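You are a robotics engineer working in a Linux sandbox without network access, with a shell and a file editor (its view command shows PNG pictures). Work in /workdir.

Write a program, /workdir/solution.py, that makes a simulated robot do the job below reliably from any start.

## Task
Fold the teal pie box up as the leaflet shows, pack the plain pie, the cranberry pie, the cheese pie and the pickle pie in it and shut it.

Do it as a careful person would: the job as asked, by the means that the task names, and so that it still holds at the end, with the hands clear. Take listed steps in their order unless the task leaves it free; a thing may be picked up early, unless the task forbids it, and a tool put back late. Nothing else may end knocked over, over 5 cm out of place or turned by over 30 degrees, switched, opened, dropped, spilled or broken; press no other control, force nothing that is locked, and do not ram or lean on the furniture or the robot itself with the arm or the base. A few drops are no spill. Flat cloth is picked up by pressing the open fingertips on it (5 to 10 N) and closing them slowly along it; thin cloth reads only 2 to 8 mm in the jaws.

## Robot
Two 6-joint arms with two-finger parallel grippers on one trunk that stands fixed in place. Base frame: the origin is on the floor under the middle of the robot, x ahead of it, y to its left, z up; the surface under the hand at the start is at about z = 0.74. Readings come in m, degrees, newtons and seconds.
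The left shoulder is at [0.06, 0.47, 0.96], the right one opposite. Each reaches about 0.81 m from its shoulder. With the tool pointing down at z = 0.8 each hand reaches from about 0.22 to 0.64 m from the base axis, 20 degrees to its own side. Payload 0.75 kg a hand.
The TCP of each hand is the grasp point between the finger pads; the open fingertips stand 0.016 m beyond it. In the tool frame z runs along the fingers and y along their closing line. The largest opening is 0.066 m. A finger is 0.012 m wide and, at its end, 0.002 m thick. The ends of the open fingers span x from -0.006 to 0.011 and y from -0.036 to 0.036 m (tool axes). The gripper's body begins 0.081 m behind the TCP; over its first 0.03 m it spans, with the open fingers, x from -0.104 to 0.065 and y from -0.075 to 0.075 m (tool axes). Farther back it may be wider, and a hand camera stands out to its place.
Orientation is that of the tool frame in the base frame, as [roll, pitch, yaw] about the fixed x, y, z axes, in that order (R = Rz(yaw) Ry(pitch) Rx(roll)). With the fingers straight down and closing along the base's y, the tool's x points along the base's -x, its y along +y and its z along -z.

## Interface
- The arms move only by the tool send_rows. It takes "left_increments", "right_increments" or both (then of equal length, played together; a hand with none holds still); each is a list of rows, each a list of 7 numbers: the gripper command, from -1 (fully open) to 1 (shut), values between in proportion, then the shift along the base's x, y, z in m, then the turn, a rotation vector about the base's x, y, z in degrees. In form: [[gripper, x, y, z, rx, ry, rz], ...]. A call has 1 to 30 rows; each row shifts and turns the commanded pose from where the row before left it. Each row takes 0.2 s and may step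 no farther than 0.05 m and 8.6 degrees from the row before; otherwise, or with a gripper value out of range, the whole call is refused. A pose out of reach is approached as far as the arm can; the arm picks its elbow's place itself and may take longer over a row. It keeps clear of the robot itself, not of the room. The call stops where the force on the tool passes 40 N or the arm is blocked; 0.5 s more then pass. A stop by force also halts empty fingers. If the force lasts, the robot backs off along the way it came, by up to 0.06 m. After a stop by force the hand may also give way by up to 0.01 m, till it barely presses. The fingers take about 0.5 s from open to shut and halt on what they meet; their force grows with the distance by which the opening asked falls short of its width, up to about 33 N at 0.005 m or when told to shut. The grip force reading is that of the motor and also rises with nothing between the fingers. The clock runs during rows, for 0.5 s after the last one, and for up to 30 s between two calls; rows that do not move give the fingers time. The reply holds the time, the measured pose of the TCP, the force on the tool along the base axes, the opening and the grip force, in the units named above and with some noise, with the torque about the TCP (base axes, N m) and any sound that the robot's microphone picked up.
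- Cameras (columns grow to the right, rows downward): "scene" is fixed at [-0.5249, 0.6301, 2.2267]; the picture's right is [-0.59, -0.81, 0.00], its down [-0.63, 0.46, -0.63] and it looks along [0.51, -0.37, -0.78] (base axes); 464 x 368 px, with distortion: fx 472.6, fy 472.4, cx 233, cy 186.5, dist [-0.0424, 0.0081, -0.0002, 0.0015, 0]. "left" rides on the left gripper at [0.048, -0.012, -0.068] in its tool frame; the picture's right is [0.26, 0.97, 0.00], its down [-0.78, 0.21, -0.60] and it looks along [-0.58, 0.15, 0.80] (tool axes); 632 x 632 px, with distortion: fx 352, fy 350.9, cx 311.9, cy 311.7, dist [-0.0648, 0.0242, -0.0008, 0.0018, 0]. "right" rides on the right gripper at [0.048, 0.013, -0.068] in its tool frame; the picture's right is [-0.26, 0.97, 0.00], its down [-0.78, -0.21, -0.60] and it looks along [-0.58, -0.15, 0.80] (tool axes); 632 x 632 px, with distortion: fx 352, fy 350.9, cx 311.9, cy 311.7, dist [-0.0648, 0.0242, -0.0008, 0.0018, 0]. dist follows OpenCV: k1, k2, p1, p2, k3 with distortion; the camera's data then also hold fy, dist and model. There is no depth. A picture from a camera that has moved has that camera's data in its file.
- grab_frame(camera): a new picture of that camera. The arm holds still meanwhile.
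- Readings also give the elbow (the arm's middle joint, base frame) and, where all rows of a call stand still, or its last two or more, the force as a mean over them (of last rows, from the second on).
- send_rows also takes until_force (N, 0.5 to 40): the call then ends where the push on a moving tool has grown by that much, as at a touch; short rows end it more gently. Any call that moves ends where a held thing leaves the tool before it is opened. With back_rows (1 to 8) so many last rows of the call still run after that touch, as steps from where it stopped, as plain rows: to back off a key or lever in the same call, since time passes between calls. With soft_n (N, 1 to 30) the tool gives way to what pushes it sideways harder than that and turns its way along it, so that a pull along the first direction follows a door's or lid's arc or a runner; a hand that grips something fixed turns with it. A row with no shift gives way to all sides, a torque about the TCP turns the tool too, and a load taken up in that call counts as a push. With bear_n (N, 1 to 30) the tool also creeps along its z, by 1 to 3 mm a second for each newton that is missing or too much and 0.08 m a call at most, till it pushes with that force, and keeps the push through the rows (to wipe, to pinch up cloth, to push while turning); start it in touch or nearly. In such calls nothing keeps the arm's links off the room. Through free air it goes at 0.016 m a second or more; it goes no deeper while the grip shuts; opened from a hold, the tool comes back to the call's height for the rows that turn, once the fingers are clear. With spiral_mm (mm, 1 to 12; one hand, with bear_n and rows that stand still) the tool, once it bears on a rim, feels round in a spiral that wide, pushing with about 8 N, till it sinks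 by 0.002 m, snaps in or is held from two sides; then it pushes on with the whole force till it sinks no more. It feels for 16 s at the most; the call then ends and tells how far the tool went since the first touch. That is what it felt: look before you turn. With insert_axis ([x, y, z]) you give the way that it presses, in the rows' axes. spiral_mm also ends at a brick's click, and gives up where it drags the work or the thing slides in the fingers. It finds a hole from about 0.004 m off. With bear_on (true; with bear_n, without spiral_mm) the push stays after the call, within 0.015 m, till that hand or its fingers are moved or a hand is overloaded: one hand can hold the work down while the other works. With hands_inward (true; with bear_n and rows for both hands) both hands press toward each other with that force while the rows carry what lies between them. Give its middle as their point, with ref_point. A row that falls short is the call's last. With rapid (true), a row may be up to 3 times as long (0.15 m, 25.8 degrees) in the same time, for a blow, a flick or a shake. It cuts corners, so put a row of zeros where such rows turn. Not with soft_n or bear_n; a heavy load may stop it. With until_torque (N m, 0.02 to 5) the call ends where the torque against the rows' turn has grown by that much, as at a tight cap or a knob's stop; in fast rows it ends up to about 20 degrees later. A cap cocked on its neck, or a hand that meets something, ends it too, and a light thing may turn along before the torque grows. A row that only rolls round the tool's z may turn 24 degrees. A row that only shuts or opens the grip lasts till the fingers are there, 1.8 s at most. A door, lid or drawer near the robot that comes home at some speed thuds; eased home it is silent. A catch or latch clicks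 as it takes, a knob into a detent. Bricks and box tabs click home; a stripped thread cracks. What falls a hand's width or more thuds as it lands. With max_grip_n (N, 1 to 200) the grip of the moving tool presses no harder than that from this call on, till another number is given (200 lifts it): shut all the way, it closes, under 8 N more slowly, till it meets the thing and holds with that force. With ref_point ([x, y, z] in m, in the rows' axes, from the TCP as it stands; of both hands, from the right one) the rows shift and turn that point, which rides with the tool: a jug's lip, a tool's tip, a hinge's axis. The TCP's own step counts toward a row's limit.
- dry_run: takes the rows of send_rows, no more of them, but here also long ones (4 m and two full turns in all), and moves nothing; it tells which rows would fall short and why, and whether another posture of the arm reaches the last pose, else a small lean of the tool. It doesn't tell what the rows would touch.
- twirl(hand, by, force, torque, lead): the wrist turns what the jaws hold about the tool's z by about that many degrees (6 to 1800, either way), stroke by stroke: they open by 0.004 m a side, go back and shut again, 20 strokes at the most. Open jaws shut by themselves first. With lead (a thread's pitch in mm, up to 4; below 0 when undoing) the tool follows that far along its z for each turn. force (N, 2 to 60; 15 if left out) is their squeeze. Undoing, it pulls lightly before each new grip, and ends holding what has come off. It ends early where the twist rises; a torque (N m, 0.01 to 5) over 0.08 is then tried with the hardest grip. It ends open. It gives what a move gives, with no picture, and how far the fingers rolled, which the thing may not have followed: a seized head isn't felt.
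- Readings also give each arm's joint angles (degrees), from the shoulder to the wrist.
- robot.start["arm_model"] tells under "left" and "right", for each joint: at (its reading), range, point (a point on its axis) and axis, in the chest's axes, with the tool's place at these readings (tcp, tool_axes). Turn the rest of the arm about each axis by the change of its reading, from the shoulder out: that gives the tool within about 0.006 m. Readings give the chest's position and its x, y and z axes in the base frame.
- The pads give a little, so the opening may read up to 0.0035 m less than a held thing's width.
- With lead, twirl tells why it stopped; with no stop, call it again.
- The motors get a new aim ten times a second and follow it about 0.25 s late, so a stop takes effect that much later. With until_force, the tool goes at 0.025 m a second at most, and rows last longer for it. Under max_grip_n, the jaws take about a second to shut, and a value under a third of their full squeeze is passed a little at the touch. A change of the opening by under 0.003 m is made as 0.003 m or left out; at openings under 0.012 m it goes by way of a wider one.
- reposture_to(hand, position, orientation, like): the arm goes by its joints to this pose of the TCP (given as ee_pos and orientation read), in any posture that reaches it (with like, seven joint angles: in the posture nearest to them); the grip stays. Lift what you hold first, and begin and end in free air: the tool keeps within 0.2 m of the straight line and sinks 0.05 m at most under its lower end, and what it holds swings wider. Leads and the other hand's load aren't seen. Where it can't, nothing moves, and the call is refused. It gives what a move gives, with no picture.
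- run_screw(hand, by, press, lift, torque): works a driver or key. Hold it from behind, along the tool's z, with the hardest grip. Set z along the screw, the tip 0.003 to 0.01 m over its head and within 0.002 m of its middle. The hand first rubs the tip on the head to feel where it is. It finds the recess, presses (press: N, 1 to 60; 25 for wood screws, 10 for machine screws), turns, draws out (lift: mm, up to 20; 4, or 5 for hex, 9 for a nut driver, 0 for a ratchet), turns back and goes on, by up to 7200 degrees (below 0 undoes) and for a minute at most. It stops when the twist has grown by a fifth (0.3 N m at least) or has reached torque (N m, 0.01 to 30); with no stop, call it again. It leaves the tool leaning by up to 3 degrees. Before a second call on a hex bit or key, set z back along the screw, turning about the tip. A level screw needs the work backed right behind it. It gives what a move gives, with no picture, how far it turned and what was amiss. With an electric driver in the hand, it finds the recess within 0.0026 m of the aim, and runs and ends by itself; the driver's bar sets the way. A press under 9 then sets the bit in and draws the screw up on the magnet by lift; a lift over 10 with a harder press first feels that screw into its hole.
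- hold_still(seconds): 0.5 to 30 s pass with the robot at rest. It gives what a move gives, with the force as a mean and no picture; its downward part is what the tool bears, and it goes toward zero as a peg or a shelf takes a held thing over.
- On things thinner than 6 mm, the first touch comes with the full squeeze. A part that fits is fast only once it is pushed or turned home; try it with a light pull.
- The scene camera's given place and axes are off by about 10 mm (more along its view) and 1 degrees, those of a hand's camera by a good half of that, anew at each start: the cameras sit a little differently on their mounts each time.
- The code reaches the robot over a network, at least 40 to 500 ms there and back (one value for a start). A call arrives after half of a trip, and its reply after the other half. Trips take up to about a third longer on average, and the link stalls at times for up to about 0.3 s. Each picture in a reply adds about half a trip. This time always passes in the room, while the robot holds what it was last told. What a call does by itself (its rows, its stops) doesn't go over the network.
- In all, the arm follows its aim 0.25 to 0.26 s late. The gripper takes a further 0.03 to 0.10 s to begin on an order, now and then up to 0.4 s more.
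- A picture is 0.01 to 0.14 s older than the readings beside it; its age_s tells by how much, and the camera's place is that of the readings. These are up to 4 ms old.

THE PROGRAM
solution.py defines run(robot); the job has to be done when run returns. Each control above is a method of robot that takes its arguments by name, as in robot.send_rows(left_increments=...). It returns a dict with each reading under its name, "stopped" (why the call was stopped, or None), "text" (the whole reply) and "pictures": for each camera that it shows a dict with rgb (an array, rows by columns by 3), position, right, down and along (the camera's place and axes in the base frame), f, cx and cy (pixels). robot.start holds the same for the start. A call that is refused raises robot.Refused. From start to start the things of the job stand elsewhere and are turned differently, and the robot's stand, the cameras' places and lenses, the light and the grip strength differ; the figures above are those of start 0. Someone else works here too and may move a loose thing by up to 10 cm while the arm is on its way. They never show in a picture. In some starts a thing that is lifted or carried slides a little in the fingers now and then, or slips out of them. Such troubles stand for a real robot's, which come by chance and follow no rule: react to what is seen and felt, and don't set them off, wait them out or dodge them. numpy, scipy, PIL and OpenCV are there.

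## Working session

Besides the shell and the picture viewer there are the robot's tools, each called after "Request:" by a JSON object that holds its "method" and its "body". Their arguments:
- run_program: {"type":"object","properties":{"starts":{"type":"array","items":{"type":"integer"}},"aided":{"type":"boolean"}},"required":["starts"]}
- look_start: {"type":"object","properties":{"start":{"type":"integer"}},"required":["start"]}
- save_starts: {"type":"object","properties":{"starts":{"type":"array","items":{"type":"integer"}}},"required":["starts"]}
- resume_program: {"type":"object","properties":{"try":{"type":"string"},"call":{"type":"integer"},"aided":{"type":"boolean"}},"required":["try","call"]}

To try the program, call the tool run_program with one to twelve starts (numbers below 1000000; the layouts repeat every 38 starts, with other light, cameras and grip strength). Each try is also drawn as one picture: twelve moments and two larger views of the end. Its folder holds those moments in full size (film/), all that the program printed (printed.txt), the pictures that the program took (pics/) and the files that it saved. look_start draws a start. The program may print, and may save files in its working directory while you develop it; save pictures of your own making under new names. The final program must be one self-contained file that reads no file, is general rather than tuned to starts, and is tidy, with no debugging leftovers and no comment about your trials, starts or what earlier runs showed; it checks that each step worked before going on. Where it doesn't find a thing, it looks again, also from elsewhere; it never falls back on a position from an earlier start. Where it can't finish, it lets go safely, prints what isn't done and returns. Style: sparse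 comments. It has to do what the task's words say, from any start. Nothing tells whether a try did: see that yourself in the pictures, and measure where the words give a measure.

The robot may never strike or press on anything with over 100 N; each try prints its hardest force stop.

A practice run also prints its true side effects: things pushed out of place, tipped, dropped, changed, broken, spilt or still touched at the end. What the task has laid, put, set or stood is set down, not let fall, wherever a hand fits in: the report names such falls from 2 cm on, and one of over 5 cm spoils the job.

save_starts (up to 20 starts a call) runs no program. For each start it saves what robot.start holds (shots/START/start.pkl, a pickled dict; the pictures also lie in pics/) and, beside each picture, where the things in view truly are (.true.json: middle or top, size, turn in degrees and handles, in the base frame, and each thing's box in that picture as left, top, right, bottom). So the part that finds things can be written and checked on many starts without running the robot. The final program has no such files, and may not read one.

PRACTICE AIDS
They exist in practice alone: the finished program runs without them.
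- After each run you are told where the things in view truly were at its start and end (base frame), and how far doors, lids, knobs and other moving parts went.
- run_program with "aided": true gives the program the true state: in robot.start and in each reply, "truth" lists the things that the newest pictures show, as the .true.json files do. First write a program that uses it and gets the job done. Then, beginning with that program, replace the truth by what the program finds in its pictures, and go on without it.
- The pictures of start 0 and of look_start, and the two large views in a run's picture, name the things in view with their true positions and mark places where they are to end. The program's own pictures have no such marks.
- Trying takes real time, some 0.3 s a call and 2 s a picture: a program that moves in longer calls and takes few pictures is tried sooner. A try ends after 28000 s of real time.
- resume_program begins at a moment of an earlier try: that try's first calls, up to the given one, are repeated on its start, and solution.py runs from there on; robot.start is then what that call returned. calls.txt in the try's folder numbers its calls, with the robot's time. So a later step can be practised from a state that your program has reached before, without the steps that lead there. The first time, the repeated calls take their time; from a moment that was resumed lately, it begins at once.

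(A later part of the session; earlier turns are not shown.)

```bash
cd /workdir; cat src/70_fold.py src/90_job.py
```

```text
# ---------------------------------------------------------------- folding

HOOK_OPENING = 44.0
CREASE_LENGTH = {name: 40.0 if "ear" in name else 160.0 if name[:4] in ("wing", "flap") else 176.0 for name in CREASES}

# A free edge by which a crease is folded: its panel, the way to the crease, places along it with the spots for the
# holding hand, and how far the creases in between give under the load.
Edge = namedtuple("Edge", "crease panel inward places flex")


def rest_after(peak):
    return max(0.6 * (peak - 15), 0.7 * peak - 18, 0)


def side_edge(s):
    return Edge("side" + SIGN[s], "side" + SIGN[s], -s * X, [
        (vec(s * 131.85, y), [(abs(dx - 25) / 60 + (abs(v - y) / 60) ** 2, vec(-s * dx, v))
                              for dx in (10, 40) for v in range(-75, 76, 25) if abs(v - y) <= 80]) for y in (-60, 0, 60)], {})


def ear_edge(s, ear):
    end = -1 if ear == "fear" else 1
    return Edge("side" + SIGN[s], ear + SIGN[s], -s * X, [
        (vec(s * 130, end * 112), [(abs(dx - 25) / 60 + (110 - y) / 40, vec(-s * dx, end * y))
                                   for dx in (0, 25, 45) for y in (110, 90, 70)])], {ear + SIGN[s]: 28})


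def floor_spots(*ys):
    return [(abs(x) / 80 + k / 10, vec(x, y)) for k, y in enumerate(ys) for x in (-25, 0, 25)]


def front_edge(flex):
    return Edge("front", "inner", Y, [(vec(0, -185.3), floor_spots(30, 0, 55))], {"ridge": flex, "inner": flex})


def lid_edge(crease, flex):
    return Edge(crease, "flap", -Y, [(vec(x, 346.2), floor_spots(0, -25, 25, -45)) for x in (0, -30, 30)], flex)


def loaded(box, edge, angle, load=1.0):
    """The carton with an edge's crease at an angle and the creases in between bent by a share of the full load."""
    return box.bent({edge.crease: angle} | {c: box.angles[c] + k * min(load, 1) for c, k in edge.flex.items()})


def pad_cost(box, inward, finger, lean_wanted):
    """How well each tool orientation turns a finger's pad to an edge, leaning back from it like a spatula."""
    pad = -finger * ORIENTATIONS[:, :, 1]
    lean = np.degrees(np.arcsin(pad[:, 2]))
    askew = np.degrees(np.arccos(np.clip(unit(pad[:, :2]) @ box.way(*inward)[:2], -1, 1)))
    roll = np.degrees(np.arcsin(np.abs(ORIENTATIONS[:, 2, 0])))
    cost = ((lean - lean_wanted) / 16) ** 2 + (askew / 22) ** 2 + (roll / 45) ** 2
    return np.where((lean > 7) & (lean < lean_wanted + 14) & (askew < 26), cost, np.inf)


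def crease_force(box, crease, p, bend=60.0):
    """The force at p that holds a crease bent so far beyond its rest."""
    F = box.frames()[crease]
    way = np.cross(F[:3, :3] @ PANELS[crease][2], p - apply(F, vec(*PANELS[crease][1], 0)))
    return way / (way @ way) * CREASE_LENGTH[crease] * np.clip(bend / 36, 0, 1.15)


def nip_stops(box, edge, place, R, finger, top, preload):
    """A fingertip presses on the cut edge of a flat panel and takes it up by friction."""
    inward, start = box.way(*edge.inward), box.angles[edge.crease]
    p = box.point(edge.panel, *place, -CARD / 2)

    def stop(p, push=NO_FORCE, shape=box, way=Z):
        return Stop(standing(R, HOOK_OPENING, finger, p), HOOK_OPENING, push, shape, way)

    down = -Z * (p[2] < TABLE + 2.5)
    stops = [stop(p - inward * 11 + Z * 32), stop(p - inward * 7), stop(p - inward * 7, 3 * down), stop(p, inward + 2 * down),
             stop(p, inward * preload + 2 * down)]
    for angle in np.linspace(start, top, 8)[1:]:
        shape = loaded(box, edge, angle, (angle - start) / 20)
        p = shape.point(edge.panel, *place, -CARD / 2)
        lift = crease_force(shape, edge.crease, p, 2.4 * (angle - start))
        chord = unit(np.cross(box.way(*PANELS[edge.crease][2]), lift))
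        stops.append(stop(p, chord * preload + lift, shape, unit(lift)))
    after = box.bent({c: max(rest_after(shape.angles[c]), box.angles[c]) for c in CREASES})
    return stops + [stop(p, NO_FORCE, shape), stop(p - inward * 20 + Z * 12, NO_FORCE, after)]


def hooked(box, edge, place, R, finger, gap=0.0, depth=13.0):
    """The tool's pose with a finger reaching round a panel's free edge to its outer face."""
    F = box.frames()[edge.panel][:3, :3]
    pad = -finger * R[:, 1]
    share = pad @ F[:, 2] if pad @ F @ edge.inward > 0 else 1.0
    for d in np.arange(depth, -1, -0.7):
        T = touching(box, edge.panel, *(place + edge.inward[:2] * d * share), R, HOOK_OPENING, finger)
        if apply(T, finger_points(HOOK_OPENING))[:, 2].min() > TABLE - 0.3:
            break
    return shifted(T, -box.way(*edge.inward) * gap)


def hook_stops(box, edge, place, R, finger, peak, depth=13.0):
    """A finger gets behind a panel that stands ajar and folds it to the peak angle. The last four stops let it go."""
    start, pad = box.angles[edge.crease], -finger * R[:, 1]
    up = unit(np.cross(pad, box.way(*PANELS[edge.crease][2])))
    up *= np.sign(up[2])
    first, gap = hooked(box, edge, place, R, finger, 7, depth), box.point(edge.panel, *place)[2] - TABLE - 2.5
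    down = -3 * Z * (gap < depth)
    stops = [Stop(shifted(first, up * (depth + 20)), HOOK_OPENING, NO_FORCE, box), Stop(first, HOOK_OPENING, down, box)]
    for angle in np.r_[start, start + 5, np.linspace(start + 12, peak, int((peak - start) / 14) + 1)]:
        shape = loaded(box, edge, angle, (angle - start) / 12)
        F = shape.frames()[edge.panel][:3, :3]
        along = F @ edge.inward
        T = hooked(shape, edge, place, R, finger, depth=np.interp(-pad @ along, [-0.55, 0], [min(gap, depth), depth]))
        force = crease_force(shape, edge.crease, apply(T, fingertip(HOOK_OPENING, finger)), (angle - start + 3) * (1 + (start < 25)))
        force += unit(force) * np.clip(0.5 * (angle - 132), 0, 7) * edge.crease.startswith("side")
        slope = np.clip(1.2 * (pad @ along) / max(pad @ unit(force), 0.05), 0, 2.0)
        push = force + along * (np.linalg.norm(force) + 0.5) * slope + down * (angle == start)
        stops.append(Stop(T, HOOK_OPENING, push, shape, unit(force)))
    rest = rest_after(peak)
    for angle, load in (((2 * peak + rest) / 3, 0.5), ((peak + 2 * rest) / 3, 0.2), (rest, 0)):
        shape = loaded(box, edge, angle, load)
        T = hooked(shape, edge, place, R, finger, 6 * (angle == rest), depth)
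        stops.append(Stop(T, HOOK_OPENING, load * crease_force(shape, edge.crease, apply(T, fingertip(HOOK_OPENING, finger))), shape))
    return stops + [Stop(shifted(stops[-1].T, up * (depth + 25)), HOOK_OPENING, NO_FORCE, shape)]


def ear_spot(ear, reach=40.0, height=15.0):
    return (1 if ear[-1] == "+" else -1) * (86.5 + height), (1 if ear[0] == "b" else -1) * (88.3 + reach)


def ear_cost(box, ear, finger):
    """The fingertip has to meet an ear first: a push high up tips the side in and jams the ear on the floor."""
    ribs = np.array([(x, finger * y, -1) for x in (0.206, -0.362) for y in (0, 0.425)])
    normals = np.array([box.bent({ear: a}).frames()[ear][:3, 2] for a in (0, 35)])
    overhang = np.einsum("nij,rj,ki->nrk", ORIENTATIONS, ribs, normals).max((1, 2))
    facing = -finger * ORIENTATIONS[:, :, 1] @ normals[0]
    tilt = np.degrees(np.arccos(-ORIENTATIONS[:, 2, 2]))
    return np.where((overhang < 0.06) & (facing > 0.6) & (tilt < 43), (tilt / 40) ** 2 + 4 * np.maximum(overhang + 0.05, 0), np.inf)


def ear_stops(box, ear, R, finger, peak):
    """A finger sweeps an ear round its upright crease."""
    start, rest = box.angles[ear], rest_after(peak)
    up = unit(Z - R[:, 2])

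    def stop(angle, load, gap=0.0, lift=0.0):
        shape = box.bent({ear: angle})
        push = load * crease_force(shape, ear, shape.point(ear, *ear_spot(ear)))
        return Stop(shifted(touching(shape, ear, *ear_spot(ear), R, HOOK_OPENING, finger, gap), up * lift), HOOK_OPENING, push, shape)

    return [stop(start, 0, 12, 50), stop(start, 0, 12)] + [stop(a, a > start) for a in np.linspace(start, peak, 9)] + \
        [stop((2 * peak + rest) / 3, 0.5), stop((peak + 2 * rest) / 3, 0), stop(rest, 0, 7), stop(rest, 0, 7, 50)]


def roll_stops(box, u, roll, finger, lean):
    """One finger rolls the inner wall over the front wall; the other backs the front wall up, and the two squeeze low down."""
    start, rolled = box.angles["front"], box.angles["ridge"] + box.angles["inner"]

    def stop(front, total, load=1.0, gap=0.0, lift=0.0):
        ridge = np.interp(total, [0, rolled, max(rolled + 40, 115), 180], [0, box.angles["ridge"], 70, 90])
        shape = box.bent({"front": front, "ridge": ridge, "inner": total - ridge})
        tilt = np.interp(total, [100, 165], [lean, 0])
        R = box.T[:3, :3] @ rot(X * tilt) @ rot(Y * roll) @ aim(-Z, -finger * X)
        reach = np.interp(total, [40, 90, 180], [27, 32, 32])
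        T = touching(shape, "inner", u, -143.5 - reach, R, 0, finger, gap)
        room = inv(shape.frames()["front"])
        tip = apply(room @ T, fingertip(0))[2]
        opening = np.clip((tip + CARD / 2 + 1) / cos(tilt), 42 * (total < 90), 60)
        T = shifted(T, Z * lift) @ pose(-Y * finger * opening / 2)
        force = load * crease_force(shape, "front" if front < 90 else "inner", apply(T, fingertip(opening, finger)))
        if total > 100:
            force = force * [0, 0, 1]
        return Stop(T, opening, force, shape, shape.frames()["inner"][:3, 2])

    def squeeze(y, z, opening, total):
        R = box.T[:3, :3] @ rot(Y * roll) @ aim(-Z, -finger * X)
        shape = box.bent({"front": 90, "ridge": 81, "inner": total - 81})
        return Stop(pose(box.at(u, y, z) - R @ fingertip(0), R), opening, NO_FORCE, shape)

    start = min(start, 80)
    return [stop(start, rolled, 0, 8, 42), stop(start, rolled, 0, 8)] + \
        [stop(a, rolled + 13 * (a - start) / (90 - start), (a - start) / (90 - start)) for a in np.linspace(start, 89.9, 4)] + \
        [stop(90, total) for total in np.linspace(min(rolled + 28, 140), 147, 10)] + \
        [squeeze(*s) for s in ((-80, 9, 27, 150), (-84, 10, 18, 165), (-88, 12, 9, 175), (-88, 12, 0, 179), (-88, 12, 24, 179), (-88, 65, 24, 179))]


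class Folder(Planner):
    def plan_edge(self, edges, stops, angles, lean, **how):
        """The best plan, over edges, places, hands and fingers, for a stroke on a free edge."""
        groups, turn = [], self.box.T[:3, :3].T
        for edge in edges:
            for place, spots in edge.places:
                points = [loaded(self.box, edge, a, a != angles[0]).point(edge.panel, *place) for a in angles]
                for hand in HANDS:
                    options = [(cost, finger, lambda box, R=turn @ R, finger=finger, place=place, edge=edge:
                                stops(box, edge, place, box.T[:3, :3] @ R, finger, **how))
                               for finger in (1, -1) for cost, R in self.reachable(
                                   hand, points, pad_cost(self.box, edge.inward, finger, lean), HOOK_OPENING, finger)]
                    groups.append((hand, options, [edge.panel, edge.crease], spots))
        return self.best_of(groups)

    def plan_nip(self, edges, top, preload):
        return self.plan_edge(edges, nip_stops, (0, top), 14, top=top, preload=preload)

    def plan_hook(self, edge, peak, depth=13.0):
        start = self.box.angles[edge.crease]
        return self.plan_edge([edge], hook_stops, (start, (start + peak) / 2, peak), 25, peak=peak, depth=depth)

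    def plan_ear(self, ear, peak):
        turn, end = self.box.T[:3, :3].T, np.sign(ear_spot(ear)[1])
        points = [self.box.bent({ear: a}).point(ear, *ear_spot(ear)) for a in (0, 70, peak)]
        spots = floor_spots(-end * 20, -end * 50) + (floor_spots(90) if end < 0 else [])
        return self.best_of([(hand, [(k, finger, lambda box, R=turn @ R, finger=finger: ear_stops(box, ear, box.T[:3, :3] @ R, finger, peak))
                                     for finger in (1, -1) for k, R in self.reachable(
                                         hand, points, ear_cost(self.box, ear, finger), HOOK_OPENING, finger)], [ear], spots)
                             for hand in HANDS])

    def plan_roll(self):
        options = [((roll / 30) ** 2 + abs(u) / 30 + abs(lean - 22) / 20, finger, lambda box, how=(u, roll, finger, lean): roll_stops(box, *how))
                   for u in (0, -20, 20) for roll in range(-40, 41, 10) for finger in (1, -1) for lean in (22, 12)]
        return self.best_of([(hand, options, ["front", "ridge", "inner"], floor_spots(50, 25, 75)) for hand in HANDS])

    def nip(self, plan):
        stops = self.begin(plan)
        for part in (stops[1:3], stops[3:4], stops[4:5]):
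            self.stroke(plan.hand, part, step=3.5)
        if self.drive(plan.hand, stops[5:-2], step=3, follow=True):
            self.stroke(plan.hand, stops[-2:])
            self.box = stops[-1].box
        return plan.hand

    def hook(self, plan, seconds):
        stops = self.begin(plan)
        self.stroke(plan.hand, stops[1:2])
        if self.drive(plan.hand, stops[2:-4] + stops[-5:-4]):
            self.pause(seconds)
            self.stroke(plan.hand, stops[-4:], step=7)
            self.box = stops[-1].box
        return plan.hand

    def sweep(self, plan, seconds):
        stops = self.begin(plan)
        self.stroke(plan.hand, stops[:-4])
        self.pause(seconds)
        self.stroke(plan.hand, stops[-4:], step=7)
        self.box = stops[-1].box
        return plan.hand

    def roll(self, plan):
        stops, arm = self.begin(plan), self[plan.hand]
        self.stroke(plan.hand, stops[:2])
        for stop in stops[2:-3]:
            self.stroke(plan.hand, [stop], step=3)
            if arm.lag[2] < -7:
                self.stroke(plan.hand, [Stop(shifted(arm.T, self.box.way(0, -y, z)), 42, NO_FORCE, None)
                                        for y, z in ((0, 0), (10, 25), (30, 55))])
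                return plan.hand
        self.stroke(plan.hand, stops[-3:-2] * 5 + stops[-2:-1] * 3 + stops[-1:])
        self.box = stops[-1].box
        return plan.hand
# ---------------------------------------------------------------- the job

# Places (x, y, yaw) at which the arms get at the carton well.
NEAR_SIDE, FAR_SIDE, MIDDLE = [(405, 60, 24), (415, 30, -24)], [(335, 60, 24), (335, 20, -24)], [(355, 45, 3)]
LID_RANGE = {"back": (0, 95), "lid": (0, 100)}


class Job(Closer):
    def recover(self, doubts):
        """Draws the hands back and finds the carton anew."""
        for _ in range(3):
            try:
                for hand in sorted(HANDS, key=lambda h: h in self.holding):
                    self.back_off(hand)
                hand = min(HANDS, key=lambda h: np.linalg.norm(SHOULDER[h] - self.box.T[:3, 3]))
                self.park(self.other(hand))
                return self.inspect(hand, doubts, 2)
            except Astray as error:
                last = error
        raise Trouble(last)

    def work(self, what, done, doubts, stroke, tries=6):
        """Makes strokes, looking at the result of each, until a step is seen to be done."""
        for attempt in range(tries + 1):
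            if done(self.box.angles):
                return
            if attempt == tries:
                raise Trouble(what)
            try:
                hand = stroke(self.box.angles, attempt)
                self.back_off(hand)
                self.inspect(hand, doubts)
                self.wary = True
            except Astray:
                self.recover(doubts)
                self.wary = False

    def edge_height(self, edge):
        return self.box.point(edge.panel, *edge.places[0][0])[2] - TABLE - CARD / 2

    def fold_side(self, s):
        name, spots = "side" + SIGN[s], FAR_SIDE if s * cos(self.box.yaw) > 0 else NEAR_SIDE
        ears = [ear_edge(s, ear) for ear in ("fear", "bear")]

        def stroke(angles, attempt):
            if angles[name] < 3.5:
                return self.nip(self.situate(lambda: self.plan_nip(ears, 42, min(12 + attempt, 15)), spots, 1.4))
            peak = 147 if angles[name] < 70 else np.clip(147 + 1.4 * (90 - angles[name]), 150, 158)
            return self.hook(self.situate(lambda: self.plan_hook(side_edge(s), peak), spots, 2.0), 30)

        self.work(f"the {name} wall is not up", lambda a: a[name] > 84, {name: (0, 108)} | {e.panel: (-60, 45) for e in ears}, stroke, 8)

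    def fold_ear(self, ear):
        self.work(f"the {ear} ear is not in", lambda a: a[ear] > 68, {ear: (-60, 105)},
                  lambda _, attempt: self.sweep(self.situate(lambda: self.plan_ear(ear, min(134 + 4 * attempt, 146)), MIDDLE, 1.2), 8))

    def fold_front(self):
        def stroke(angles, attempt):
            if self.edge_height(front_edge(0)) < 6:
                return self.nip(self.situate(lambda: self.plan_nip([front_edge(26)], 20, min(7 + attempt, 11)), MIDDLE, 1.2))
            if angles["front"] < 35:
                return self.hook(self.situate(lambda: self.plan_hook(front_edge(7), 90), MIDDLE, 1.2), 3)
            return self.roll(self.situate(self.plan_roll, MIDDLE, 0.9))

        self.work("the front wall is not locked", lambda a: a["front"] > 83 and a["ridge"] + a["inner"] > 168,
                  {"front": (0, 99), "ridge": (0, 99), "inner": (0, 108)}, stroke, 9)

    def raise_lid(self):
        edge = lid_edge("lid", {"back": 11, "flap": 5})

        def stroke(angles, attempt):
            if self.edge_height(edge) < 24:
                return self.nip(self.situate(lambda: self.plan_nip([edge], min(30 + 3 * attempt, 39), 8), MIDDLE, 1.0))
            return self.play_plan(self.situate(lambda: self.plan_raise(min(6 + attempt, 10)), MIDDLE, 1.3), -6, 30)

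        self.work("the back wall is not up", lambda a: a["back"] > 33, LID_RANGE | {"flap": (-30, 45)}, stroke)

    def fold_hem(self, panel, enough, bend):
        def stroke(angles, attempt):
            if angles[panel] < 58 or panel == "flap":
                return self.play_plan(self.situate(lambda: self.plan_bend(panel, bend + 2 * attempt), MIDDLE, 1.4), -6, 3)
            return self.play_plan(self.situate(lambda: self.plan_clamp(panel, min(160 + 2 * attempt, 168)), MIDDLE, 1.4), -3, 10)

        self.work(f"the lid's {panel} is not folded in", lambda a: a[panel] > enough, LID_RANGE | {panel: (-15, 120)}, stroke)

    def packed(self, kind):
        return np.abs(apply(inv(self.box.T), self.pies[kind])[:2]).max() < 47

    def plan_packing(self):
        """A plan for the first pie, if there is one for each of them and for the lid after that."""
        before, plans = dict(self.pies), [self.plan_shut()]
        for kind, slot in zip(PIES, self.slots()):
            if plans[-1]:
                plans.append(self.plan_carry(kind, slot))
                self.pies[kind] = self.box.at(*slot)
        self.pies = before
        return plans[-1] and max(plans, key=lambda plan: plan.cost)

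    def slots(self):
        shoulder = min(SHOULDER.values(), key=lambda p: np.linalg.norm(p - self.pies[PIES[-1]]))
        return sorted(SLOTS, key=lambda slot: -np.linalg.norm(self.box.at(*slot) - shoulder))

    def pack(self, kind, slot):
        for _ in range(4):
            source = self.pies[kind]
            try:
                plan = self.plan_carry(kind, slot)
                if plan is None:
                    break
                self.carry(plan, kind, slot)
                top, share = fit_pie(self.look(plan.hand), self.pies[kind])
                self.pies[kind] = top
                if share > 0.3 and self.packed(kind):
                    return
            except Astray:
                for hand in HANDS:
                    self.back_off(hand)
            if not self.seek_pies([kind], [self.pies[kind], source, (source + self.box.at(*slot)) / 2]):
                break
            if self.packed(kind):
                return
        raise Trouble(f"the {kind} pie is not packed")

    def pack_pies(self):
        for hand in HANDS:
            self.let_go(hand)
        self.situate(self.plan_packing, MIDDLE, 1.8)
        for kind, slot in zip(PIES, self.slots()):
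            self.pack(kind, slot)

    def shut_lid(self):
        def stroke(angles, attempt):
            plan = self.plan_shut()
            if plan is None:
                raise Trouble("no way to reach the lid")
            return self.shut(plan)

        self.work("the lid is not shut", lambda a: a["back"] + a["lid"] > 177, {"back": (30, 96), "lid": (10, 99), "flap": (30, 100)}, stroke, 3)

    def steps(self):
        far = lambda: 1 if cos(self.box.yaw) > 0 else -1
        return [
            ("finding the things", self.survey),
            ("folding up the sides", lambda: [self.fold_side(s * far()) for s in (1, -1)]),
            ("folding in the front ears", lambda: [self.fold_ear("fear" + n) for n in SIGN.values()]),
            ("locking the front wall", self.fold_front),
            ("folding in the back ears", lambda: [self.fold_ear("bear" + n) for n in SIGN.values()]),
            ("raising the back wall", self.raise_lid),
            ("folding the wings", lambda: [self.fold_hem("wing" + n, 89, 124) for n in SIGN.values()]),
            ("folding the flap", lambda: self.fold_hem("flap", 48, 106)),
            ("packing the pies", self.pack_pies),
            ("shutting the lid", self.shut_lid),
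        ]

    def withdraw(self):
        for act in (self.back_off, self.park):
            for hand in sorted(HANDS, key=lambda h: h in self.holding):
                try:
                    act(hand)
                except Trouble as error:
                    print(f"The {hand} hand is not clear: {error}")


def run(robot):
    job = Job(robot)
    steps = job.steps()
    for index, (_, step) in enumerate(steps):
        try:
            step()
        except (Trouble, robot.Refused) as error:
            print(f"Stopped: {error}. Not done: {', '.join(name for name, _ in steps[index:])}.")
            break
    else:
        print("The box is folded, packed and shut.")
    if job.box is not None:
        job.withdraw()
```

```bash
cd /workdir; cat src/50_survey.py src/36_things.py
```

```text
# ---------------------------------------------------------------- getting about

PARK = vec(0, -25, 108, 0, 80, 0)
ORIENTATIONS = np.array([aim(slant(heading, tilt), vec(cos(spin), sin(spin), 0)) for tilt in range(0, 57, 7)
                         for heading in np.linspace(0, 360, 1 + int(45 * sin(tilt)), endpoint=False)
                         for spin in range(0, 360, 12)])
SIGHT = unit(vec(-0.3, 0, 0.95))  # the middle of what a hand's camera sees past its fingers, in the tool frame


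class Cell(Rig):
    """The arms and what they know of the room."""

    def __init__(self, robot):
        super().__init__(robot)
        self.random = np.random.default_rng(0)
        self.box, self.things, self.pies, self.table_edge = None, [], {}, 0.0

    @property
    def fixtures(self):
        return [PLATFORM] + self.things + [pie_block(top) for top in self.pies.values()]

    def other(self, hand):
        return HANDS[hand == "left"]

    def clearance(self, hand, Q, opening=None, blocks=None, partner=None, table=True):
        """For each set of joint readings, the least gap to the room, the carton and the other arm."""
        arm, mate = self[hand], self[self.other(hand)]
        Q = np.atleast_2d(Q)
        P, radius = body(hand, Q + arm.error_at(Q[len(Q) // 2]), arm.grip if opening is None else opening)
        blocks = self.fixtures + panel_blocks(self.box) if blocks is None else blocks
        q = mate.aimed if partner is None else partner
        others, other_radius = body(mate.hand, q + mate.error_at(q), mate.grip)
        gap = np.minimum(gap_to_blocks(P[:, 2:], radius[2:], blocks), P[:, 2:, 2] - radius[2:] - table * TABLE).min(1)
        return np.minimum(gap, gap_between(P, radius, others[0], other_radius).min(1) - 15)

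    def route(self, hand, goal, margin=25.0):
        """Stations in joint space that lead to the goal in free air."""
        start = self[hand].aimed
        ends = self.clearance(hand, [start, goal])
        tcp = chains(hand, [start, goal])[:, 6, :3, 3]

        def free(a, b):
            Q = np.linspace(a, b, int(np.abs(b - a).max() / 1.5) + 3)
            away = np.linalg.norm(chains(hand, Q)[:, 6, None, :3, 3] - tcp, axis=-1)
            need = np.minimum(margin, (ends - 2 + 0.15 * away).min(1))
            return all((self.clearance(hand, Q[k::3]) >= need[k::3]).all() for k in range(3))

        if free(start, goal):
            return [goal]
        arm = self[hand]
        trees = [[(start, [start])], [(goal, [goal])]]
        for attempt in range(400):
            grown, rest = trees[attempt % 2], trees[1 - attempt % 2]
            q, path = grown[self.random.integers(len(grown))]
            lift = self.random.normal([0, 0, 50], [20, 20, 30] if attempt < 40 else 50)
            if attempt < 12 or self.random.random() < 0.6:
                new = arm.joints_for(pose(lift) @ arm.pose_at(q) @ pose(-Z * self.random.uniform(0, 60)), q)
            else:
                new = q + (PARK - q) * self.random.random(6) * 0.6
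            if joint_margin(new) < min(1, joint_margin(q)) or not free(q, new):
                continue
            grown.append((new, path + [new]))
            for q, tail in sorted(rest, key=lambda node: np.abs(node[0] - new).max())[:2]:
                if free(new, q):
                    path = (path + [new] + tail[::-1])[::-1 if attempt % 2 else 1]
                    stations, i = [], 0
                    while i < len(path) - 1:
                        i = next((j for j in range(len(path) - 1, i + 1, -1) if free(path[i], path[j])), i + 1)
                        stations.append(path[i])
                    return stations
        raise Astray(f"no free way for the {hand} arm")

    def home_in(self, hand, within=2.5, **options):
        """In free air: closes what gap is left to the hand's goal."""
        arm = self[hand]
        goal = arm.aimed
        for _ in range(3):
            if np.linalg.norm(arm.lag) < within:
                break
            arm.recount()
            self.play({hand: self.swing(hand, [goal])}, **options)

    def go(self, hand, goal, grip=None, margin=25.0):
        self.play({hand: self.swing(hand, self.route(hand, goal, margin), grip)})
        self.home_in(hand)

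    def park(self, hand):
        self.go(hand, PARK)

    def vantages(self, hand, target, distance, cost, count=1, margin=35.0):
        """Joint angles from which the hand's camera sees a point, best first by cost(lines of sight) and by the way there."""
        arm, mate, R = self[hand], self[self.other(hand)], ORIENTATIONS
        sights = R @ SIGHT
        eyes = target - sights * distance
        Q = inverses(hand, poses(eyes - R @ arm.mount[:3, 3], R)) - arm.errors[:6]
        costs = cost(sights) + (np.abs(Q - arm.aimed) * [1.3, 1.3, 1, 0.7, 0.8, 0.5]).max(1) / 100
        order = np.argsort(costs)
        order = order[(ease(Q) > 8)[order]]
        others, radius = body(mate.hand, mate.aimed, mate.grip)
        found = []
        for chunk in np.array_split(order, len(order) // 60 + 1)[:25]:
            if len(chunk) == 0 or len(found) >= count:
                break
            line = eyes[chunk, None] + sights[chunk, None] * np.linspace(0, distance - 40, 8)[:, None]
            free = (self.clearance(hand, Q[chunk], MAX_OPEN) > margin) & (gap_between(line, 0, others[0], radius).min(1) > 15)
            for i in chunk[free]:
                if all(sights[i] @ sights[j] < 0.95 for j in found):
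                    found.append(i)
        return list(Q[found[:count]])

    def look_at(self, hand, target, distance, sight=-Z):
        """A picture of a point, seen as nearly along a line of sight as the arm can; None if it cannot."""
        for q in self.vantages(hand, target, distance, lambda sights: 12 * (1 - sights @ unit(sight))):
            self.go(hand, q, MAX_OPEN)
            return self.look(hand)
        return None

    def viewpoints(self, hand, count):
        """Joint angles from which the hand's camera sees the blank, chosen to tell the most about the arm's errors."""
        arm, options = self[hand], []
        outward = atan(*(self.box.T[:3, 3] - SHOULDER[hand])[1::-1])
        for _ in range(4000):
            spin = self.random.uniform(-180, 180)
            R = aim(slant(outward + self.random.normal(0, 70), self.random.uniform(0, 55)), vec(cos(spin), sin(spin), 0))
            sight = R @ SIGHT
            target = self.box.at(self.random.uniform(-50, 50), self.random.uniform(-90, 130), 0)
            T = pose(target - sight * self.random.uniform(190, 330) - R @ arm.mount[:3, 3], R)
            q = inverse(hand, T)
            if sight[2] < -0.6 and joint_margin(q) > 8 and abs(q[5]) < 140 and abs(q[3]) < 80 and q[4] > 20:
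                options.append(q)
            if len(options) >= 150:
                break
        options = np.array(options).reshape(-1, 6)
        options = list(options[self.clearance(hand, options, partner=PARK) > 55])
        effects = []
        for q in options:
            J = np.radians(jacobian(hand, q)) / vec(1, 1, 1, 0.004, 0.004, 0.004)[:, None]
            effects.append(np.c_[J, J[:, 1:5] * gravity_torque(hand, q)])
        cov, chosen = np.diag(ARM_SD ** 2), []
        for _ in range(count):
            gains = [cov @ E.T @ np.linalg.solve(E @ cov @ E.T + np.eye(6), E @ cov) for E in effects]
            weights = sum(E[:3].T @ E[:3] for E in effects)
            best = int(np.argmax([np.trace(G @ weights) * all(q is not p for p in chosen) for G, q in zip(gains, options)]))
            cov = cov - gains[best]
            chosen.append(options[best])
        tour = [arm.aimed]
        while chosen:
            tour.append(chosen.pop(int(np.argmin([np.abs(q - tour[-1]).max() for q in chosen]))))
        return tour[1:]

    def calibrate(self):
        """Finds the blank and, from pictures of it, the errors of both arms. False if it was not made out well enough."""
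        first = {name: self.look(name) for name in ("scene", *HANDS)}
        guess = blank_guesses(sum(table_map(v) for v in first.values()), np.arange(-180, 180, 4.0), 1)[0]
        self.box = Carton(*guess[1:])
        self.things = [block(np.eye(4), (500, -700, 0), (900, 700, 1000))]
        sightings, mounts = [], {}
        for hand in HANDS:
            views = [first[hand]]
            for q in self.viewpoints(hand, 6):
                self.go(hand, q, MAX_OPEN, margin=45)
                views.append(self.look(hand))
                seen = sight_blank(views[-1], self.box.yaw + np.arange(-12, 13, 4.0))
                if seen:
                    relative, _, info = seen
                    sightings.append((hand, self[hand].joints, relative, info["cov"][-6:, -6:]))
            mounts[hand] = fit_mount(hand, views)
            self.go(hand, PARK, margin=45)
        if any(sum(s[0] == hand for s in sightings) < 4 for hand in HANDS):
            return False
        arms, self.box, misses = solve_arms(sightings, mounts, self.box)
        for hand, (errors, mount) in arms.items():
            self[hand].errors, self[hand].mount = errors, mounted(hand, mount)
        self.table_edge = self.box.outline()[:, 0].min()
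        return (misses > 12).sum() <= 1

    def seek_leaflet(self):
        """The leaflet's stand as obstacles; a wall behind the blank if it is not made out."""
        views = [self.look("scene")]
        views[0].T = fit_carton(views, self.box, (12.0, 1.2), (0.01, 0.01), reaches=(16, 10, 6, 4, 3, 3))[1][0]
        for hand in HANDS:
            target = self.box.T[:3, 3] + vec(250, 0, 120)
            views += filter(None, [self.look_at(hand, target, 420, vec(1, -SHOULDER[hand][1] / 2000, -0.9))])
            self.park(hand)
            foot = find_leaflet(views)
            if foot is not None:
                return leaflet_blocks(foot)
        return leaflet_blocks(pose((self.box.outline()[:, 0].max() + 10, self.box.T[1, 3], TABLE)))

    def seek_pies(self, kinds, spots):
        """Looks round the spots until it has found the pies of the given kinds. False if it does not."""
        others = [top for kind, top in self.pies.items() if kind not in kinds]
        for spot in spots:
            hand = min(HANDS, key=lambda h: np.linalg.norm(SHOULDER[h] - spot) + 150 * (h == "left"))
            self.park(self.other(hand))
            for distance in (350, 280):
                view = self.look_at(hand, spot, distance)
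                found = [f for f in find_pies(view, spot) if all(np.linalg.norm(f[0] - top) > 25 for top in others)] if view else []
                if not found:
                    break
                spot = np.mean([top for top, _ in found], 0)
            if len(found) >= len(kinds):
                pairs = linear_sum_assignment([[unlike[PIES.index(kind)] for _, unlike in found] for kind in kinds])
                self.pies |= {kinds[i]: found[j][0] for i, j in zip(*pairs)}
                return True
        return False

    def survey(self):
        if not (self.calibrate() or self.calibrate()):
            raise Trouble("the blank was not found")
        self.things = self.seek_leaflet()
        if not self.seek_pies(PIES, [vec(x, y, PIE_TOP) for y in (-260, -420, -100, 450, 150) for x in (400, 280, 520)]):
            raise Trouble("the pies were not found")
        self.things.append(tray_block(np.array(list(self.pies.values()))))
# ---------------------------------------------------------------- finding the leaflet and the pies

LEAFLET_LEAN = 29.5
# The teal drawings on the leaflet: across, up, half width, half height.
DRAWINGS = np.array([(154, 224, 43, 18), (54, 234, 40, 16), (-46, 234, 40, 16), (-149, 234, 43, 16), (153, 148, 41, 19), (54, 147, 42, 16),
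                     (-43, 143, 25, 26), (-141, 142, 25, 30), (154, 58, 42, 27), (28, 58, 53, 34), (-123, 54, 40, 38)], float)
PIE_RADIUS, PIE_HEIGHT, PIE_TOP = 25.5, 32.0, TABLE + 35
PIES = ("plain", "cranberry", "cheese", "pickle")
TOPPINGS = np.array([(0.3, -0.45, 0.2), (0.85, 0.0, -0.5), (0.12, -0.45, 0.25), (0.3, -0.22, -0.65)])  # log r/g, log b/g, log brightness


def ring(count):
    angles = np.arange(count) * 360 / count
    return np.stack([cos(angles), sin(angles), 0 * angles], 1)


def shown(view, P):
    """Pixels of points, and whether the picture shows them."""
    u = view.project(P)
    seen = view.inside(u) & ((P - view.T[:3, 3]) @ view.T[:3, 2] > 30)
    return u, seen & (pick(view.hidden, u) == 0)


def pick(image, u):
    return image[np.clip(u[..., 1] + 0.5, 0, image.shape[0] - 1).astype(int), np.clip(u[..., 0] + 0.5, 0, image.shape[1] - 1).astype(int)]


def spread(places, points):
    """The points of a thing on the table for each of its places (x, y, yaw)."""
    c, s = cos(places[:, 2:]), sin(places[:, 2:])
    x, y, z = points.T
    return np.stack([places[:, :1] + c * x - s * y, places[:, 1:2] + s * x + c * y, TABLE + z + 0 * c], -1)


def find_leaflet(views):
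    """The pose of the middle of the leaflet's foot; None if it is not made out."""
    flat = np.array([np.c_[np.zeros(8), d[:2] + k * ring(8)[:, :2] * d[2:]] for d in DRAWINGS for k in (0.55, 1.3)])
    points = flat.reshape(-1, 3) @ rot(Y * LEAFLET_LEAN).T

    def scores(places):
        total = 0
        for view in views:
            u, seen = shown(view, spread(places, points))
            ink = (pick(view.teal, u) / 0.18).clip(0, 1)
            ink, paper = (np.where(seen, a, 0).reshape(len(places), -1, 2, 8).mean(-1) for a in (ink, (1 - ink) * (pick(view.grey, u) > 70)))
            total = total + (ink[..., 0] * paper[..., 1]).sum(1)
        return total

    places = lattice(np.arange(430, 850, 14.0), np.arange(-200, 480, 14.0), np.arange(-28, 29, 7.0))
    best = places[np.concatenate([scores(part) for part in np.array_split(places, 12)]).argmax()]
    for step in (4, 1.5):
        places = best + lattice(*[np.arange(-3, 4)] * 3) * [step, step, step / 3]
        best, score = places[scores(places).argmax()], scores(places).max()
    return pose((*best[:2], TABLE), rot(Z * best[2])) if score > 3.5 else None


def leaflet_blocks(T):
    return [block(T @ pose(R=rot(Y * LEAFLET_LEAN)), (-3, -214, 0), (60, 214, 312)), block(T, (60, -214, 0), (200, 214, 100))]


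def tray_block(tops):
    """The tray under the pies, which stand on it in a square."""
    middle = vec(*tops.mean(0)[:2], TABLE)
    corners = (tops - middle)[:, :2] @ [1, 1j]
    if np.ptp(np.abs(corners)) > 12:
        return block(pose(middle), (-140, -140, 0), (140, 140, 9))
    return block(pose(middle, rot(Z * (np.angle((corners ** 4).sum(), deg=True) / 4 + 45))), (-97, -97, 0), (97, 97, 9))


def warmth(view):
    return (view.colour[..., 0] - view.colour[..., 2]) / (view.grey + 15)


PIE_RIMS = np.vstack([ring(40) * (PIE_RADIUS - 1.2), ring(40) * (PIE_RADIUS - 3) - Z * (PIE_HEIGHT - 3)])


def pie_outline(view, p):
    """Points on the edge of a pie as the camera sees it, with their pixels and outward normals."""
    P = p + PIE_RIMS
    u = view.project(P)
    order = cv2.convexHull(u.astype(np.float32), returnPoints=False).ravel()
    P, u = P[order], u[order]
    n = unit(np.roll(u, -1, 0) - np.roll(u, 1, 0))[:, ::-1] * [1, -1]
    return P, u, n * np.sign(((u - u.mean(0)) * n).sum(1))[:, None]


def fit_pie(view, p, level_sd=0.1):
    """The middle of a pie's top from its outline, and the share of the outline that was found."""
    warm, level = cv2.GaussianBlur(warmth(view), (0, 0), 1).clip(0, 0.5), p[2]
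    prior = np.diag([0.1, 0.1, 30 / level_sd ** 2])
    for reach in (9, 5, 3):
        P, u, n = pie_outline(view, p)
        J = np.stack([((view.project(P + e) - u) * n).sum(1) for e in (X, Y, Z)], 1)
        scale = np.linalg.norm(J[:, :2], axis=1).mean()
        k = np.linspace(-reach, reach, 31) * scale
        S = u[:, None] + n[:, None] * k[:, None]
        drop = sample(warm, S - n[:, None] * 2) - sample(warm, S + n[:, None] * 2)
        drop *= view.inside(S, 6) & (pick(view.hidden, S) == 0)
        offset, found, step = k[drop.argmax(1)], drop.max(1) > 0.12, np.zeros(3)
        for _ in range(4):
            w = found / (1 + ((offset - J @ step) / (0.4 * reach * scale)) ** 2)
            step = np.linalg.solve(J.T @ (J * w[:, None]) + prior, J.T @ (w * offset) - prior @ Z * (p[2] - level))
        p = p + step
    return p, (found & (np.abs(offset - J @ step) < 2.2 * scale)).mean()


def topping(view, p):
    """How unlike each of the four kinds a pie's top is."""
    top, rim = (sample3(view.colour, view.project(p - Z * 2 + np.vstack([ring(24) * r for r in radii]))) for radii in ((4, 8, 12), (21.5,)))
    r, g, b = top.mean(0) + 3
    return np.linalg.norm(vec(np.log(r / g), np.log(b / g), np.log(top.mean() / np.median(rim.mean(1)))) - TOPPINGS, axis=1) ** 2


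def sample3(image, u):
    return np.stack([sample(image[..., i], u) for i in range(3)], -1)


def find_pies(view, around, reach=230.0, level=PIE_TOP):
    """The pies that a picture shows near a point, each as the middle of its top and its unlikeness to each kind."""
    axis = np.arange(-reach, reach + 1, 3.0)
    grid = lattice(around[0] + axis, around[1] + axis, [level]).reshape(len(axis), -1, 3)
    u, seen = shown(view, grid)
    warm = np.where(seen, (pick(warmth(view), u) > 0.3) - 0.5, 0).astype(np.float32)
    r = np.hypot(*np.meshgrid(*[np.arange(-14, 15) * 3.0] * 2))
    rim, outside = (r > 10) & (r < 24), (r > 29) & (r < 40)
    score = cv2.filter2D(warm, -1, (rim / rim.sum() - 0.6 * outside / outside.sum()).astype(np.float32))
    pies = []
    while score.max() > 0.42 and len(pies) < 6:
        guess = grid[np.unravel_index(score.argmax(), score.shape)]
        score[np.linalg.norm(grid - guess, axis=-1) < 42] = 0
        p, share = fit_pie(view, guess)
        if share > 0.4:
            pies.append((p, topping(view, p)))
    return pies
```

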